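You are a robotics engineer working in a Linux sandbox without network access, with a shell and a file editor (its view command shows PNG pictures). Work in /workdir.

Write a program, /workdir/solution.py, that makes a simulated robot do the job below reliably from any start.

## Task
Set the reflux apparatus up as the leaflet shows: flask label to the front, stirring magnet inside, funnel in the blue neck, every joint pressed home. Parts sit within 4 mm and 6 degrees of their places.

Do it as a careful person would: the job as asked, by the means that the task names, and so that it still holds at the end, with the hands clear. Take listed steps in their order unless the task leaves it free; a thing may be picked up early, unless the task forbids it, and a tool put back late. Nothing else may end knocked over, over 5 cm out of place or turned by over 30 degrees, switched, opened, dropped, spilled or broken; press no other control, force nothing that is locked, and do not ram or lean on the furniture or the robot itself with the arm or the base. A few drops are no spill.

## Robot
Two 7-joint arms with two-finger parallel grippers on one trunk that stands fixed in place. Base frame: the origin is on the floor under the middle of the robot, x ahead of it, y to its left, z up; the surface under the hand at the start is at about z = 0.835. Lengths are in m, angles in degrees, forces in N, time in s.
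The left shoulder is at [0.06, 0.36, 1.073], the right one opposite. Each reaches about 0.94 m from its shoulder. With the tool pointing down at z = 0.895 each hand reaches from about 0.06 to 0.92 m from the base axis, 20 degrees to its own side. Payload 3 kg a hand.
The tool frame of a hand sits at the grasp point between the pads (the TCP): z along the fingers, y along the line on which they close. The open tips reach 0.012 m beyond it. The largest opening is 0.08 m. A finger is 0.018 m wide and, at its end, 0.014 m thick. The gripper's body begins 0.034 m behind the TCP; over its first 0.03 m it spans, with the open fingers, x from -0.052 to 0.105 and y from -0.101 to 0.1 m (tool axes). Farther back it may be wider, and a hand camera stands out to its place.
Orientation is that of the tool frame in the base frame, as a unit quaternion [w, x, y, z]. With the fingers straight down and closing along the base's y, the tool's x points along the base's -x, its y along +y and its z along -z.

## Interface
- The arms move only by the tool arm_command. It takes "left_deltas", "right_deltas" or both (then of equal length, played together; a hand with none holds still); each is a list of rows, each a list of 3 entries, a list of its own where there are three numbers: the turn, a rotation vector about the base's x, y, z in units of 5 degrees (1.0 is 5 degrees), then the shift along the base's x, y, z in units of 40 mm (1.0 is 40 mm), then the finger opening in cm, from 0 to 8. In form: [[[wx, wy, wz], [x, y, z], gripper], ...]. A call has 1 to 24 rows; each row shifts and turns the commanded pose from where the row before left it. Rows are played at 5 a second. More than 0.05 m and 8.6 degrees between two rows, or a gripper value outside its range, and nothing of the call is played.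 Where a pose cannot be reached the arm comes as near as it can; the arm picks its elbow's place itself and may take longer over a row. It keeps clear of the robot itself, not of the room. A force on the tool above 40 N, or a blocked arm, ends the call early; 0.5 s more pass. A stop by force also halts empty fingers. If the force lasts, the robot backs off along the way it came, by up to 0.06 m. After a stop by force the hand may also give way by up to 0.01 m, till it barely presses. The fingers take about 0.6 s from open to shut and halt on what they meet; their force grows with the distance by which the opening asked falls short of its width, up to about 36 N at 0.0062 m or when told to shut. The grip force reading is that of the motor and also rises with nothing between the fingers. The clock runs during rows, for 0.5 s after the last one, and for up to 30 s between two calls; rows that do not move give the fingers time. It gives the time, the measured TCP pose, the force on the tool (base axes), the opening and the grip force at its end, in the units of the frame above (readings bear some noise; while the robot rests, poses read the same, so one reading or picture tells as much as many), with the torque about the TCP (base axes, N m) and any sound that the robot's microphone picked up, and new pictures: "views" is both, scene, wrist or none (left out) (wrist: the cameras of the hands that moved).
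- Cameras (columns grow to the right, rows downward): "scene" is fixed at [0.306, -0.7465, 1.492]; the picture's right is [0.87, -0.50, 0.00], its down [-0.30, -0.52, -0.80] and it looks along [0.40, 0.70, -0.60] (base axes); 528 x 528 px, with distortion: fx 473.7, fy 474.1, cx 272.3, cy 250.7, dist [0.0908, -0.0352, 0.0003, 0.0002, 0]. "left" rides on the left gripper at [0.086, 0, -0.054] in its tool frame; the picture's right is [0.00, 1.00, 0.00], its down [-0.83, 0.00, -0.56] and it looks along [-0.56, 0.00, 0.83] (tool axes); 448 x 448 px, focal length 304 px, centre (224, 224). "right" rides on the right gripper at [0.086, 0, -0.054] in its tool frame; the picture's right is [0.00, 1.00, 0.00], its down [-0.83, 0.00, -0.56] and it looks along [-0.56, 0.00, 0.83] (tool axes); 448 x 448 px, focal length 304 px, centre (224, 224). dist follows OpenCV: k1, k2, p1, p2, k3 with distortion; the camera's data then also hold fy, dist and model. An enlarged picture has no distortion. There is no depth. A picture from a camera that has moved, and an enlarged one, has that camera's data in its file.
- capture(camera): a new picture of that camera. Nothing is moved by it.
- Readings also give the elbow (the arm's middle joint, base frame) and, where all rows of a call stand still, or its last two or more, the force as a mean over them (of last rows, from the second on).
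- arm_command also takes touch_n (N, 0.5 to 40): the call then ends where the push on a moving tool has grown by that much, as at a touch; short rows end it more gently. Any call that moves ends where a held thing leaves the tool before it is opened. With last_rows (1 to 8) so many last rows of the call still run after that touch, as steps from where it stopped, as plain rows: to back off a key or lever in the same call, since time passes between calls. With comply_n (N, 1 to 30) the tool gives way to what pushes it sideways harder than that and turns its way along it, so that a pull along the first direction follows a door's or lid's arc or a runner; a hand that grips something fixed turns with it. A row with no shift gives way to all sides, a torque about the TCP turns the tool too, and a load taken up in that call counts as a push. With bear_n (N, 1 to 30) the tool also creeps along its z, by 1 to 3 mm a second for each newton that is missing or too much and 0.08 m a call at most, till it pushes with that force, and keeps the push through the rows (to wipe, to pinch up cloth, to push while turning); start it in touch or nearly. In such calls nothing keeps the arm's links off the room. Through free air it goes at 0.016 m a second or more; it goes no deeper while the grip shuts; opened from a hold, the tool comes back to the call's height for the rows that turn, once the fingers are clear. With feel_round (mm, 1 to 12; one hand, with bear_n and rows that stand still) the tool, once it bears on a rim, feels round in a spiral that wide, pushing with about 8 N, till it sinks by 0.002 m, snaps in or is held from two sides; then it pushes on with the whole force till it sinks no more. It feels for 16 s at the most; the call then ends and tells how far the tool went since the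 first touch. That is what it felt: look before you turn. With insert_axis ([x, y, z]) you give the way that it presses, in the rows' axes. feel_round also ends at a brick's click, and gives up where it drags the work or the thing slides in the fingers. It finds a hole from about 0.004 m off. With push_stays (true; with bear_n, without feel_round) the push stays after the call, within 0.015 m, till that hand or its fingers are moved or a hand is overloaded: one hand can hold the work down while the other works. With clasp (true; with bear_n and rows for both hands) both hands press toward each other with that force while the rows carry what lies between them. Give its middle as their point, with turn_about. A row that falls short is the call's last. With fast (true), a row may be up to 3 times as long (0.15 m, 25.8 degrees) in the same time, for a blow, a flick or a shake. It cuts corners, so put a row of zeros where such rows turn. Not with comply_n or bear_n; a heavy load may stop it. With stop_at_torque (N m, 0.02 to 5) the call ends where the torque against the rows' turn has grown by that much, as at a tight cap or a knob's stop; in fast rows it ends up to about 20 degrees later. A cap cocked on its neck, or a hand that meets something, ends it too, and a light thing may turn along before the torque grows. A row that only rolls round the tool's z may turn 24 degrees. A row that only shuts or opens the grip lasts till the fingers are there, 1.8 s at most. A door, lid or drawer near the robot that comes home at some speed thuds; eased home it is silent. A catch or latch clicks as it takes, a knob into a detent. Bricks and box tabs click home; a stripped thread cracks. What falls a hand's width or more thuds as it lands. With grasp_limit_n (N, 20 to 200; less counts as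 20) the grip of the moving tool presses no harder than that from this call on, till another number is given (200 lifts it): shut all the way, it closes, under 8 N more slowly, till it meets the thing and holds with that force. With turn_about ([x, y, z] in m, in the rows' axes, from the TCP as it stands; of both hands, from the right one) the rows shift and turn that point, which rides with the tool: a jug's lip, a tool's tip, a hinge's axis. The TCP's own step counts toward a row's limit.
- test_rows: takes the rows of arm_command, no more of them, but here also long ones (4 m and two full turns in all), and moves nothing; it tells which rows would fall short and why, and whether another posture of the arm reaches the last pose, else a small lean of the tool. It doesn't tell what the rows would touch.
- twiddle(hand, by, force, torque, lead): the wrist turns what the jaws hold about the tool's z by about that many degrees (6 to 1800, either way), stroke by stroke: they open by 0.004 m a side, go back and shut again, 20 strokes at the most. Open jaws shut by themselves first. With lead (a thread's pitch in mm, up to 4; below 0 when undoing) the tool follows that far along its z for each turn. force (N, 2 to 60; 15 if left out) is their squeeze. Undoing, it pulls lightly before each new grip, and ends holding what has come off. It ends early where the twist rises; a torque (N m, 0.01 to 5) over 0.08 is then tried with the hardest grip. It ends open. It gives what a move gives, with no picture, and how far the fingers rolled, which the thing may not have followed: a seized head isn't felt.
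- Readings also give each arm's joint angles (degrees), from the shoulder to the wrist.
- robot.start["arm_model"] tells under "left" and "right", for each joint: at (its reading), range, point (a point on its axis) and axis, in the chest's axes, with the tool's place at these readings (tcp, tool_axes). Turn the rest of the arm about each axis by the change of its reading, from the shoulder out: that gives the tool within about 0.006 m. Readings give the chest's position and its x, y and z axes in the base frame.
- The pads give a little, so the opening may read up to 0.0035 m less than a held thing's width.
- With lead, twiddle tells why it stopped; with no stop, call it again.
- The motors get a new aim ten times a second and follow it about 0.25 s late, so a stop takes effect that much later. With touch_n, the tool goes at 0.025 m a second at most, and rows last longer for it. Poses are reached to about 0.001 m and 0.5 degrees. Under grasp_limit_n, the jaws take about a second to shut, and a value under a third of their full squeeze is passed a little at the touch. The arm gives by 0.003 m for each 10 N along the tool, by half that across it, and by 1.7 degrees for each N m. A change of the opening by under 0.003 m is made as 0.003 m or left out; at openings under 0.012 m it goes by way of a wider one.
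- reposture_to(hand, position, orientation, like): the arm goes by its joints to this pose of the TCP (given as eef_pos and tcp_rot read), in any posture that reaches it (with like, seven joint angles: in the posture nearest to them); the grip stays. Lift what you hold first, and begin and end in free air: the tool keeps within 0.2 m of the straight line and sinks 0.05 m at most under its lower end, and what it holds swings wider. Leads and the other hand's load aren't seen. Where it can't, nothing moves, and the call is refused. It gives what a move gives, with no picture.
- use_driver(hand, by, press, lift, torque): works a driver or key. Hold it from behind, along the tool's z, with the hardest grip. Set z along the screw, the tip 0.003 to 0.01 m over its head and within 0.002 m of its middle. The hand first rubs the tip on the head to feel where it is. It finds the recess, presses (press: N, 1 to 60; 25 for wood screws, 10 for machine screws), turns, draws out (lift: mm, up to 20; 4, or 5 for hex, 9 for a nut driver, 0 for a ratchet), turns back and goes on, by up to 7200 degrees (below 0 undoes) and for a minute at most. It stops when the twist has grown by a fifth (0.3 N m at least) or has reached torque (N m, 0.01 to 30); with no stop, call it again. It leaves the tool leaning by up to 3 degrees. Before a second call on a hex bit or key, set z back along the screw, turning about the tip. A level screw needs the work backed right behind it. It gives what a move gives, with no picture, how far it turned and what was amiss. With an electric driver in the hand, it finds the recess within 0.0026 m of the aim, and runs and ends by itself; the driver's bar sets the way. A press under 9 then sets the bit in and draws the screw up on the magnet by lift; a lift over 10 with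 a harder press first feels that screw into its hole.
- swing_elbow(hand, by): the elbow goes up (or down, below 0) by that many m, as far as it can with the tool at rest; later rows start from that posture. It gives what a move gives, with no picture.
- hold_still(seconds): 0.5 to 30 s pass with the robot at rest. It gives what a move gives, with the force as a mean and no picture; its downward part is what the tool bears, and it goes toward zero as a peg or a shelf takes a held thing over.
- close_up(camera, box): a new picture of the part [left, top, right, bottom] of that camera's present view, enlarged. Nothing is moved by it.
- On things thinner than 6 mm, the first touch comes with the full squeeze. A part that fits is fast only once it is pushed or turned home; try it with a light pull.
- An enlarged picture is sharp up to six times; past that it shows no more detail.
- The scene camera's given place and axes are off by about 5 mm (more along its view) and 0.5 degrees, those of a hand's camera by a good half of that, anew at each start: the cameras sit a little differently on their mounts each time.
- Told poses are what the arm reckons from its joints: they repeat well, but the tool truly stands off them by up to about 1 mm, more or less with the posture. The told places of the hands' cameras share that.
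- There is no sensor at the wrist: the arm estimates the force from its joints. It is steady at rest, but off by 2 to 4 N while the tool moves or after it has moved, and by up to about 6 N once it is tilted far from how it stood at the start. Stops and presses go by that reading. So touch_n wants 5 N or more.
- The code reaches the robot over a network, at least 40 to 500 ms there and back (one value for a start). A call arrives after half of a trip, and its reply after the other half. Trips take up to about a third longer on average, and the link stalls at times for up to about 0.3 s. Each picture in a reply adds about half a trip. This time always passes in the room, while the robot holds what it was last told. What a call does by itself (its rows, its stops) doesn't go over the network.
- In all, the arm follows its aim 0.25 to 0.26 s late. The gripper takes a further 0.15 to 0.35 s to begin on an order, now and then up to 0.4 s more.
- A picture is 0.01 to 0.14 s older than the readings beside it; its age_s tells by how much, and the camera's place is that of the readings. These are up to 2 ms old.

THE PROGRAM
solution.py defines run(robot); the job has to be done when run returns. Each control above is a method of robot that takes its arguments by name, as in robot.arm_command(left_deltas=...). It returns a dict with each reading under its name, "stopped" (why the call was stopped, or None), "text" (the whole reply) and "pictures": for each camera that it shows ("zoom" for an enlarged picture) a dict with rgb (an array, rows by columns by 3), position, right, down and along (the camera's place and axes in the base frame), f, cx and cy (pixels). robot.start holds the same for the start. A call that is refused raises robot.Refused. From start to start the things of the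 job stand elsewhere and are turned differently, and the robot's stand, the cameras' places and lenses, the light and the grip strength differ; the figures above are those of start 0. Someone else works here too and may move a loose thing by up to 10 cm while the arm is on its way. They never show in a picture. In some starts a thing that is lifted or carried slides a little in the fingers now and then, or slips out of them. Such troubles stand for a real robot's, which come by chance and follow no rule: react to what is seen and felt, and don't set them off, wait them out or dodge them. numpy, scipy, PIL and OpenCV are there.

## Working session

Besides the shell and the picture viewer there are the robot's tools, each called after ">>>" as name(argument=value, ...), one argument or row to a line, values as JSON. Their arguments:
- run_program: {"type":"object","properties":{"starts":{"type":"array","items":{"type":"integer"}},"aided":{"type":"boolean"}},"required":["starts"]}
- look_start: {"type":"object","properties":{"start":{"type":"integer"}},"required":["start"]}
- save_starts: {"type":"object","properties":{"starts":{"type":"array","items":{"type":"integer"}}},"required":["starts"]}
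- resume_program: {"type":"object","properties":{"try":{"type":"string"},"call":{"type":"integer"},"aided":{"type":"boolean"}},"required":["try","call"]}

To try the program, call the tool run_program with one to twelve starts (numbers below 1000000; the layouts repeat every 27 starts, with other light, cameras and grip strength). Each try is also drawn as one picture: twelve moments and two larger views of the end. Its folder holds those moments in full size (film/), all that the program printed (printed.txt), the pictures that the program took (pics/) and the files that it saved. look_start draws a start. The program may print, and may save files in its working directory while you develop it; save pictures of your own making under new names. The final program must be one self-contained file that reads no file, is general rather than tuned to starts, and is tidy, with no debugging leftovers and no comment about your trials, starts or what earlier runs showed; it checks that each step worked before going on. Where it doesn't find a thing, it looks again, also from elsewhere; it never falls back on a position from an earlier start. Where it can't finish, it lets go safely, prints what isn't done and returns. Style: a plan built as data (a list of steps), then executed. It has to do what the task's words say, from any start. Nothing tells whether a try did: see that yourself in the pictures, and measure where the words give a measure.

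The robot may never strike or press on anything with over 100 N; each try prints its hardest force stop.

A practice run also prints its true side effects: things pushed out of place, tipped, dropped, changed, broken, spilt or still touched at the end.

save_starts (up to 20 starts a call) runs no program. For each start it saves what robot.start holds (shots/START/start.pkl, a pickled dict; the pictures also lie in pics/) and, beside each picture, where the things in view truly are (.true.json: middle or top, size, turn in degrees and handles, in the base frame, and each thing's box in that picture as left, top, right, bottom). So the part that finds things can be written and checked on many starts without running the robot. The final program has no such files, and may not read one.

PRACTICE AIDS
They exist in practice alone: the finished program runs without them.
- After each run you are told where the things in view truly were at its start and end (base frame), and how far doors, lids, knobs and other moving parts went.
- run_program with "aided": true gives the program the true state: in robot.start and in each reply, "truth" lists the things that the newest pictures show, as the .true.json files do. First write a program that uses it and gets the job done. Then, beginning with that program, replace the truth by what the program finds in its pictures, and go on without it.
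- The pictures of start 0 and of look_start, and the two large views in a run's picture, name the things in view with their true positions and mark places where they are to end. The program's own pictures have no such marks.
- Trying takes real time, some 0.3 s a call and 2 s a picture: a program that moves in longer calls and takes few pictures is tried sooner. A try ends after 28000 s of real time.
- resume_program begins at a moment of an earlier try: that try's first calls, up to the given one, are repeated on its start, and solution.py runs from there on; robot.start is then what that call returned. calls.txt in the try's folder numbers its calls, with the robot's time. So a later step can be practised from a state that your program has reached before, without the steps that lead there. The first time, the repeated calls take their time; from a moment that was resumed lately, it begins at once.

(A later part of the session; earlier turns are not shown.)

```bash
cd /workdir && ls && wc -l src/*.py
```

```text
exp
pics
runs
shots
solution.py
src
src_bak_0300
src_bak_0500
src_bak_0640
src_bak_0725
src_bak_0900
start0
tools
   298 src/a_geom.py
   218 src/b_parts.py
   272 src/c_fit.py
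   461 src/d_find.py
   122 src/e_arm.py
   108 src/f_world.py
   445 src/g_plan.py
   172 src/h_rig.py
   259 src/i_bench.py
   543 src/j_job.py
  2898 total
```

```bash
cd /workdir && cat src/j_job.py
```

```text
# ---------------------------------------------------------------- the job

GATE = 15 * MM
TOUCH, PRESS, LEAN = 8.0, 30.0, 0.6
UNLOCKED = ("block", "dial", "magnet")


def bearers(name):
    """The joints that bear a push on a part, from the flask's up to its own."""
    return [] if name in UNLOCKED else [*bearers(PARTS[name].host), name]


def seat_in(world, name):
    """Where a part belongs; for the magnet, where it is let go."""
    front = world.pose("block" if name in ("flask", "dial") else "flask")[:3, 0]
    return frame(axes_from(EZ, front) @ turn(EX, 90 * (name == "magnet")),
                 apply(world.pose(PARTS[name].host), PARTS[name].seat[:3, 3]))


class Job(Bench):
    """The handling of the parts."""

    def __init__(self, robot):
        super().__init__(robot)
        self.site = self.source = None
        self.retries = collections.Counter()
        self.failed, self.doubtful = [], []

    def creep(self, hand, goal, slack):
        """Move gently to a pose. Gives whether the tool came within the slack of it before it touched anything."""
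        reply = self.rig.move(hand, goal, 0.01, gently=6 * MM, touch_n=TOUCH)
        return not reply["stopped"] or separation(self.rig.tool(hand), goal)[0] < slack

    def descend(self, hand, name, goal, slack=4 * MM):
        """Creep from the present pose to one at a part; where something is in the way, go back."""
        start = self.rig.aim[hand]
        if not self.creep(hand, goal, slack):
            self.rig.move(hand, start)
            self.lost.add(name)
            raise Trouble(f"something is in the way at the {name}")

    def take(self, name, hold):
        """Pick a part up."""
        hand, before = hold.hand, self.world.pose(name)
        self.failed.append(hold.tool)
        self.park(OTHER[hand])
        self.rig.grip(hand, hold.opening)
        self.go(hand, shifted(hold.tool, hold.away), hold.q)
        views = self.confirm(hand, name)
        for share in (0.45, 0):
            T = self.world.pose(name)
            tool = carried(name, before, T) @ hold.tool
            grasp = only(inverse(T) @ tool, hold.width)
            hover = shifted(tool, hold.away)
            if angle_between(before[:3, 2], T[:3, 2]) > 30 or not self.planner.holds(
                    name, T, grasp, self.world, hold.rise, [hand], -0.3 * MM):
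                self.rig.move(hand, shifted(hold.tool, hold.away))
                raise Replan
            if share:
                if separation(hover, self.rig.aim[hand])[0] > 2 * MM:
                    self.rig.move(hand, hover)
                self.rig.move(hand, shifted(tool, share * hold.away), rest=1)
                self.confirm(hand, name, earlier=views)
        self.descend(hand, name, tool)
        try:
            self.confirm(hand, name, 1.5 * MM)
            seen = self.world.pose(name)
            stray = apply(carried(name, T, seen), tool[:3, 3]) - tool[:3, 3]
            if norm(stray) > 5 * MM:
                raise Trouble(f"the {name} has moved")
            if norm(stray) > 2 * MM and abs(T[2, 2]) > 0.7:
                self.creep(hand, shifted(tool, stray * (1, 1, 0)), 0)
                T = shifted(T, stray * (1, 1, 0))
            width = self.rig.grip(hand, 0, grasp_limit_n=200)
            if not 1.5 * MM < width < hold.width + 4 * MM:
                self.lost.add(name)
                raise Trouble(f"the fingers missed the {name}")
        except Trouble:
            self.rig.grip(hand, hold.opening)
            self.rig.move(hand, hover)
            raise
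        self.held = Held(hand, name, squeezed(inverse(T) @ self.rig.tool(hand)), width + 2 * MM)
        self.source = hold._replace(tool=self.rig.tool(hand))
        del self.world.things[name]
        self.rig.move(hand, shifted(self.rig.aim[hand], hold.rise * EZ), 0.01, rest=1)
        self.check_grip()
        self.failed.pop()
        if name not in SOFT:
            self.fit_held([self.look_at(hand, name, self.held_pose())])

    def check_grip(self):
        """See that the held part is still between the fingers; else it is lost."""
        if self.held and self.rig.width(self.held.hand) < 0.5 * self.held.width - 1.5 * MM + 1.5 * MM * (self.held.width < 0.01):
            name, T = self.held.name, self.held_pose()
            self.held = None
            self.world.put(name, shifted(T, (TABLE - apply(T, PARTS[name].shape.skin(0.008))[:, 2].min()) * EZ))
            self.lost.add(name)
            raise Trouble(f"the {name} has slipped out of the fingers")

    def let_go(self, hold, T):
        """Open the fingers at a part's new pose and draw the hand away."""
        hand, name = self.held.hand, self.held.name
        self.rig.relax(hand, self.rig.aim[hand])
        self.rig.grip(hand, hold.opening)
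        self.held = None
        self.world.put(name, T)
        self.rig.move(hand, shifted(self.rig.aim[hand], hold.away), 0.01)

    def ways_to(self, T, rise):
        """The ways to bring the held part to a pose, or to one that is like it."""
        hand, name, grasp, width = self.held
        return self.planner.holds(name, T, as_held(name, grasp, width), self.world, rise, [hand], -0.5 * MM)

    def put_down(self, spot=None, zones=()):
        """Lay the held part on the counter: at this pose if it can be, else where there is room, else where it came from."""
        hand, name = self.held.hand, self.held.name
        self.park(OTHER[hand])
        spots = [pose for pose, _ in self.planner.spots(name, self.held_pose(), self.world.joined(dict(zones)), [hand])]
        holds = (hold for T in (spots if spot is None else [spot, *spots])
                 for hold in self.ways_to(shifted(T, 1.5 * MM * EZ), 0.05)[:1])
        for hold in itertools.chain(itertools.islice(holds, 4), [self.source]):
            with contextlib.suppress(NoWay):
                self.go(hand, shifted(hold.tool, hold.rise * EZ), hold.q)
                break
        else:
            raise Trouble(f"there is no room to put the {name} down")
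        self.check_grip()
        self.creep(hand, shifted(hold.tool, -1.5 * MM * EZ), 0)
        self.let_go(hold, shifted(hold.tool, -1.5 * MM * EZ * (hold is not self.source)) @ inverse(self.held.grasp))
        with contextlib.suppress(Trouble):
            self.confirm(hand, name, 5 * MM)
        self.find_lost()

    def nudge(self, name, stroke):
        """Press the shut fingertips on a lying part and slide it along."""
        hand, first = stroke.hand, stroke.tools[0]
        self.park(OTHER[hand])
        self.rig.grip(hand, 0)
        self.go(hand, backed(first, HOVER), stroke.q)
        before = self.world.pose(name)
        self.confirm(hand, name)
        T = self.world.pose(name)
        if angle_between(before[:3, 2], T[:3, 2]) > 8:
            raise Replan
        offset = (self.middle(name) - apply(before, PARTS[name].shape.middle)) * (1, 1, 0)
        self.rig.move(hand, backed(shifted(first, offset), 0.03))
        self.descend(hand, name, shifted(first, offset), 8 * MM)
        offset[2] = max(self.rig.aim[hand][2, 3] - first[2, 3], 0) - 4 * MM
        for tool in corners(stroke.tools):
            if self.rig.move(hand, shifted(tool, offset), 0.008, touch_n=15)["stopped"]:
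                break
        self.world.put(name, frame(p=offset * (1, 1, 0)) @ tool @ inverse(first) @ before)
        self.rig.move(hand, backed(self.rig.aim[hand], HOVER), 0.01)
        with contextlib.suppress(Trouble):
            self.confirm(hand, name, 5 * MM)
        self.find_lost()

    def future(self, name):
        """The world as it will be when it is a part's turn."""
        world = self.world.plus("block", self.world.pose("block") if self.site is None else self.site)
        for other in itertools.takewhile(lambda part: part != name, ORDER):
            if other not in self.tower:
                world.put(other, seat_in(world, other))
        return world

    def picks(self, name, T, spare=False):
        """The ways to pick a part up; those cost more that are like one that has failed."""
        holds = self.planner.picks(name, T, self.world, grasps_of(name, spare))
        offsets = [[separation(hold.tool, tool) for tool in self.failed] for hold in holds]
        return cheapest_first(holds, [sum(0.7 * ramp(angle, 60, 10) for gap, angle in row if gap < 0.02) for row in offsets])

    def fetch(self, name, aside=False, zones=(), waiting=()):
        """Take a part in a grasp that suits its seat, or just move it aside, to a free spot outside of the zones.

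        A part that the fingers cannot get at is slid into the open, or its neighbours are moved away.
        """
        for _ in range(10):
            with contextlib.suppress(Replan):
                if (rest := at_rest(name, self.world.pose(name), self.world)) is not None:
                    self.world.put(name, rest)
                T, future = upright_roll(name, self.world.pose(name)), self.future(name)
                seats = self.planner.holds(name, seat_in(future, name), grasps_of(name), future, PARTS[name].dip + GATE)
                picks = self.picks(name, T)
                pair = None if aside else best_pair(picks, seats)
                if pair and pair[0].cost + pair[1].cost < 2.6:
                    return self.take(name, pair[0])
                hemmed, picks = not picks, picks or self.picks(name, T, True)
                cost, hold, spot = self.planner.relay(name, T, picks, seats, self.world, future, dict(zones))
                if pair and pair[0].cost + pair[1].cost < cost + 1.5:
                    return self.take(name, pair[0])
                slidable = abs(T[2, 2]) < 0.7 and name not in ("flask", "dial")
                if hemmed and slidable and (cost > 8 or hold.cost > 1.6):
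                    stroke = self.planner.nudge(name, T, self.world)
                    if stroke and stroke.worth > 1:
                        self.nudge(name, stroke)
                        continue
                if hold is None:
                    self.make_room(name, zones, waiting)
                    continue
                self.take(name, hold)
                self.put_down(spot, zones)
                if aside:
                    return
        raise Trouble(f"the {name} cannot be taken in a fitting grasp")

    def make_room(self, name, zones, waiting):
        """Move the neighbour that hems a part in most, or else slide the part as far as it goes."""
        def ease(world):
            return min(hold.cost for spare in (False, True)
                       for hold in [*self.planner.picks(name, T, world, grasps_of(name, spare)), Hold(10, *[None] * 9)])
        T, top = self.world.pose(name), self.middle(name) + np.outer([0, 0.05, 0.1], EZ)
        gaps = {other: self.world.only(other).clearance(top, np.array([0.03, 0.08, 0.08]), 0.1)
                for other in self.loose() if other not in (name, *waiting)}
        near = [other for other in gaps if gaps[other] < 0.05]
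        stroke = self.planner.nudge(name, T, self.world)
        if near and len(waiting) < 2 and (stroke is None or ease(self.world.without(*near)) < 10):
            zones = {**dict(zones), "round the " + name: (Balls(top[:1], np.array([0.12])), np.eye(4))}
            worst = min(near, key=lambda other: gaps[other] + ease(self.world.without(other)))
            return self.fetch(worst, True, zones, (*waiting, name))
        if stroke is None:
            self.lost.add(name)
            raise Hemmed(f"the fingers cannot get at the {name}")
        self.nudge(name, stroke)

    def seat_for_held(self):
        """The held part's seat; a part that has no front may stay turned as it is."""
        seat = seat_in(self.world, self.held.name)
        roll = angle_about(seat[:3, 2], seat[:3, 0], self.held_pose()[:3, 0])
        return seat @ frame(turn(EZ, roll * (PARTS[self.held.name].period != 360)))

    def line_up(self, name):
        """Bring a part over its host, and set it right by the other hand's camera. Gives its hold at the seat."""
        if not self.held:
            self.fetch(name)
        hand, rise = self.held.hand, PARTS[name].dip + GATE
        ways = self.ways_to(seat_in(self.world, name), rise)
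        if not ways:
            self.put_down()
            raise Replan
        hold = ways[0]
        self.park(OTHER[hand])
        self.go(hand, shifted(hold.tool, rise * EZ), hold.q)
        self.check_grip()
        self.rig.grip(OTHER[hand], OPEN)
        for stations in self.stations(name, seat_in(self.world, name), self.mouth(name)):
            with contextlib.suppress(NoWay):
                for _ in range(4):
                    if not self.observe(name, stations, self.mouth(name)):
                        break
                    stations.reverse()
                    seat = self.seat_for_held()
                    ways = self.planner.holds(name, seat, only(self.held.grasp, self.held.width), self.world, rise, [hand], -MM)
                    distance, angle = separation(self.held_pose(), shifted(seat, rise * EZ))
                    if not ways or angle > 25:
                        raise Replan
                    hold = ways[0]
                    self.rig.move(hand, shifted(hold.tool, rise * EZ), 0.01, rest=1)
                    if distance < 4 * MM and angle < 3:
                        return hold
        return hold

    def mouth(self, name):
        """The middle of the opening that takes a part."""
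        return seat_in(self.world, name)[:3, 3] + (PARTS[name].dip - 0.012 * (name == "magnet")) * EZ

    def open_joints(self):
        """How many of the tower's joints have not snapped home, or have popped since."""
        return sum(name not in UNLOCKED for name in self.tower) - sum(self.rig.clicks)

    def insert(self, hold):
        """Find the mouth with the held part's tip, and lower it onto its seat. Gives the force that the tool bears idle."""
        rig, hand, name = self.rig, self.held.hand, self.held.name
        gate, dip, stalls = rig.aim[hand], PARTS[name].dip, 0
        idle = rig.sink(hand, shifted(hold.tool, (dip + 2 * MM) * EZ), inverse(self.held.grasp)[:3, 3])
        for _ in range(12):
            left, push = rig.tool(hand)[2, 3] - hold.tool[2, 3], rig.force(hand)[2] - idle[2]
            entered = left < dip - 3 * MM
            if left < 2.5 * MM or (entered and left < 6 * MM and (push > 4 or stalls)):
                return idle
            if stalls > 2:
                break
            if stalls and not entered:
                rig.feel(hand)
                stalls += 1
            else:
                drop = left - MM if left < 0.012 else min(left - 6 * MM, 0.04)
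                stalls += bool(rig.give_way(hand, idle, drop, touch_n=TOUCH)["stopped"])
            self.check_grip()
        rig.move(hand, gate, 0.01)
        raise Trouble(f"the {name} does not go into the {PARTS[name].host}")

    def press(self, hand, idle, since, gain=1):
        """Push down, harder and harder, till so many more joints are locked than before a given click, and ease off.

        Over a side neck the push leans toward the flask's foot. It ends early where a pop follows a snap.
        """
        rig = self.rig
        start, top = rig.aim[hand], rig.tool(hand)[2, 3]
        foot = seat_in(self.world, "flask")[:3, 3] - start[:3, 3]
        aside = np.hypot(*foot[:2]) > 0.02
        for _ in range(26):
            push, slid, heard = rig.force(hand)[2] - idle[2], top - rig.tool(hand)[2, 3], rig.clicks[since:]
            if sum(heard) >= gain or (1 in heard and heard[-1] < 0) or push > PRESS - 4 * aside or slid > 0.01:
                break
            lean = aside * LEAN * (push + 4) * foot / foot[2]
            if rig.give_way(hand, idle + lean, (2 if push < 9 else 1.3) * MM)["stopped"]:
                break
        rig.relax(hand, start)

    def install(self, name):
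        """Fetch a part and press it home in its host."""
        hold = self.line_up(name)
        hand, gate, since = hold.hand, self.rig.aim[hold.hand], len(self.rig.clicks)
        gain = 1 + (name == "condenser" and self.open_joints() > 0)
        self.press(hand, self.insert(hold), since, gain)
        if sum(self.rig.clicks[since:]) < 1:
            self.doubt(name)
        if 1 not in self.rig.clicks[since:] and self.retries[name] < 2:
            self.retries[name] += 1
            self.rig.move(hand, gate, 0.01)
            raise Trouble(f"the {name} does not snap home")
        self.let_go(hold, self.seat_for_held())
        self.tower.append(name)
        with contextlib.suppress(Trouble):
            self.secure()

    def stand_in(self, name):
        """Fetch a part, lower it into its well and see that it stays there."""
        hold = self.line_up(name)
        self.insert(hold)
        self.let_go(hold, self.seat_for_held())
        self.confirm(hold.hand, name)
        if not alike(PARTS[name], self.world.pose(name), seat_in(self.world, name), 0.01):
            raise Trouble(f"the {name} does not stand in its well")
        self.tower.append(name)

    def drop_in(self, name):
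        """Fetch a part and let it fall into the flask. If it is not seen to arrive there, it must be nowhere else."""
        hold = self.line_up(name)
        self.insert(hold)
        bottom = shifted(self.seat_for_held(), -0.14 * EZ)
        before = self.rig.look(hold.hand, bottom[:3, 3], 0.03)
        self.rig.grip(hold.hand, hold.opening)
        arrived = changed_share(before, self.rig.look(hold.hand, bottom[:3, 3], 0.03)) > 0.01
        self.let_go(hold, bottom)
        if not arrived:
            self.lost.add(name)
            self.find_lost()
            if name in self.world.things and separation(self.world.pose(name), bottom)[0] > 0.045:
                raise Trouble(f"the {name} has missed the flask")
            self.world.put(name, bottom)
        self.tower.append(name)

    def doubt(self, name):
        """Note that a joint that bore the work on a part may be open; the flask's gives most easily."""
        self.doubtful = list(dict.fromkeys(["flask", *self.doubtful, *bearers(name)]))

    def secure(self):
        """While a joint is open, press the doubtful ones again in turn. One that stays silent is locked.

        Where the fingers cannot get at the flask, it is pressed by way of the condenser, once that is in.
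        """
        for _ in range(14):
            if self.open_joints() <= 0:
                self.doubtful = []
                return
            if not self.doubtful:
                break
            names, since = self.doubtful[:1], len(self.rig.clicks)
            if not self.press_again(names[0]) and names == ["flask"]:
                if "condenser" not in self.tower:
                    return
                names.append("condenser")
                self.press_again("condenser")
            heard = self.rig.clicks[since:]
            self.doubtful = [name for name in self.doubtful if name not in names] + names * bool(heard)
            if -1 in heard:
                self.doubt(names[-1])
        raise Trouble("a joint has not been heard to snap home")

    def secure_all(self):
        self.doubtful += [name for name in self.tower if name not in (*UNLOCKED, *self.doubtful)]
        self.secure()

    def press_again(self, name):
        """Take hold of a part of the tower and press it down. Gives whether the fingers could get at it."""
        holds = self.planner.holds(name, self.world.pose(name), grasps_of(name), self.world, 0.01)
        for hold in [hold for hold in holds if np.hypot(*hold.grasp[:2, 3]) < 0.02][:12:4]:
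            hand, since = hold.hand, len(self.rig.clicks)
            try:
                self.park(OTHER[hand])
                self.rig.grip(hand, hold.opening)
                self.go(hand, shifted(hold.tool, hold.away), hold.q)
            except NoWay:
                continue
            arrived = self.creep(hand, hold.tool, 2 * MM)
            if arrived:
                idle = self.rig.force(hand)
                self.rig.grip(hand, 0, grasp_limit_n=200)
                self.press(hand, idle, since)
                self.rig.grip(hand, hold.opening)
            self.rig.move(hand, shifted(hold.tool, hold.away), 0.01)
            if arrived:
                return True
        return False

    def block_goal(self):
        """The place for the block, its front toward the robot, for which the fewest parts have to be moved first.

        Gives its pose, the zones to keep free and the parts that lie in its way or that the tower would hem in.
        """
        start, room = self.world.pose("block")[:3, 3], self.world.pose("racks")[:3, 3]
        order = [name for name in ORDER if name in self.loose()]
        picks = {name: self.planner.picks(name, self.world.pose(name), self.world.without("block", *order[:k]))
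                 for k, name in enumerate(order)}
        options = []
        for X, Y in grid(0.01, 0.15, 0.24, 0.37, 0.02):
            goal = frame(turn(EZ, 180), room + (X, Y, 0))
            lane = np.linspace(start, goal[:3, 3], 12) + 0.02 * EZ
            zones = {"lane": (Balls(lane, np.r_[np.full(11, 0.095), 0.11]), np.eye(4))}
            tower, blockers = World().plus("block", goal), []
            for name in ORDER:
                if name in picks:
                    skin = self.world.skin(name)
                    roomy = norm(skin - lane[-1]).min() > 0.17
                    if World(zones).clearance(skin) < 0 or not (self.planner.any_free(picks[name], tower) if picks[name] else roomy):
                        blockers.append(name)
                tower.put(name, seat_in(tower, name))
            tight = self.world.only("racks", "leaflet").clearance(lane[3:], 0.075) < 0
            options.append((len(blockers) + 5 * tight + 8 * abs(goal[0, 3] - 0.68) + 4 * abs(goal[1, 3]), goal, zones, blockers))
        return min(options, key=lambda option: option[0])[1:]

    def set_up(self, name):
        """Clear the way for the block and the arm, and drag the block by its rim to where both hands can work on it."""
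        self.site, zones, blockers = self.block_goal()
        strokes = (self.planner.haul(self.world.pose(name), self.site, self.world.without(*gone))
                   for gone in (blockers, self.loose()))
        for stroke in itertools.islice(filter(None, strokes), 1):
            sweep = {"arm": (Balls(*self.rig.arms[stroke.hand].balls(stroke.q)), np.eye(4)),
                     "hand": (hand_shape(round(RIM_OPENING / MM)), stroke.tools[0])}
            blockers += [other for other in self.loose()
                         if other not in blockers and World(sweep).clearance(self.world.skin(other)) < 4 * MM]
            zones.update(sweep)
        for blocker in blockers:
            with contextlib.suppress(Hemmed):
                self.fetch(blocker, True, zones)
        self.find(name)
        for _ in range(6):
            distance, angle = separation(self.world.pose(name), self.site)
            if distance < 0.02 and angle < 2.5:
                self.site = None
                return
            with contextlib.suppress(Replan):
                self.drag(name, self.planner.haul(self.world.pose(name), self.site, self.world))
        raise Trouble("the block does not come to its place")

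    def drag(self, name, stroke):
        if stroke is None:
            raise Trouble("the block cannot be moved")
        hand, before = stroke.hand, self.world.pose(name)
        self.park(OTHER[hand])
        self.rig.grip(hand, RIM_OPENING)
        self.go(hand, backed(stroke.tools[0], HOVER), stroke.q)
        self.confirm(hand, name)
        if separation(before, self.world.pose(name))[0] > 4 * MM:
            raise Replan
        self.descend(hand, name, stroke.tools[0])
        try:
            self.confirm(hand, name)
            if not 0.012 < self.rig.grip(hand, 0, grasp_limit_n=28) < 0.03:
                self.lost.add(name)
                raise Trouble("the fingers missed the block's rim")
            for tool in stroke.tools[[0, -1]]:
                self.rig.move(hand, shifted(tool, -3 * MM * EZ), 0.008)
            moved = self.rig.tool(hand) @ inverse(stroke.tools[0]) @ before
            self.put(name, frame(axes_from(EZ, moved[:3, 0]), (*moved[:2, 3], before[2, 3])))
        finally:
            self.rig.relax(hand, self.rig.tool(hand))
            self.rig.grip(hand, RIM_OPENING)
            self.rig.move(hand, backed(self.rig.aim[hand], HOVER))
        self.confirm(hand, name, 5 * MM)

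    def attempt(self, step):
        """Carry a step out, starting over after each trouble. Gives the last trouble if it was not done."""
        for _ in range(step.tries):
            try:
                self.check_grip()
                if self.held and self.held.name != step.part:
                    self.put_down()
                if step.part:
                    self.find(step.part)
                return step.action(self, *filter(None, [step.part]))
            except Trouble as trouble:
                last = trouble
        return last

    def withdraw(self):
        """Put down what is held, and take the hands away."""
        with contextlib.suppress(Trouble):
            self.check_grip()
            if self.held:
                self.put_down()
        if self.held:
            hand = self.held.hand
            self.creep(hand, shifted(self.rig.aim[hand], (TABLE - self.rig.aim[hand][2, 3]) * EZ), 0)
            self.rig.grip(hand, self.held.width + WIDE)
            self.rig.move(hand, backed(self.rig.aim[hand], HOVER), 0.01)
            self.held = None
        for hand in HANDS:
            with contextlib.suppress(Trouble):
                self.park(hand)


Step = collections.namedtuple("Step", "text action part tries", defaults=(None, 8))
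PLAN = [
    Step("find the parts", Job.survey, tries=3),
    Step("set the heating block up", Job.set_up, "block"),
    Step("flask into the block, label to the front", Job.install, "flask"),
    Step("dial thermometer into the block's well", Job.stand_in, "dial"),
    Step("stirring magnet into the flask", Job.drop_in, "magnet"),
    Step("adaptor into the red neck", Job.install, "adaptor"),
    Step("sleeve onto the adaptor", Job.install, "sleeve"),
    Step("stem thermometer through the sleeve", Job.install, "thermometer"),
    Step("funnel into the blue neck", Job.install, "funnel"),
    Step("stopper into the funnel", Job.install, "stopper"),
    Step("condenser into the middle neck", Job.install, "condenser"),
    Step("drying tube onto the condenser", Job.install, "drying tube"),
    Step("bung into the drying tube", Job.install, "bung"),
    Step("every joint pressed home", Job.secure_all, tries=3),
]
ORDER = [step.part for step in PLAN if step.part not in (None, "block")]


def run(robot):
    job = Job(robot)
    for k, step in enumerate(PLAN):
        trouble = job.attempt(step)
        if trouble:
            print(f"Not done, because {trouble}: " + "; ".join(step.text for step in PLAN[k:]))
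            break
    job.withdraw()
```

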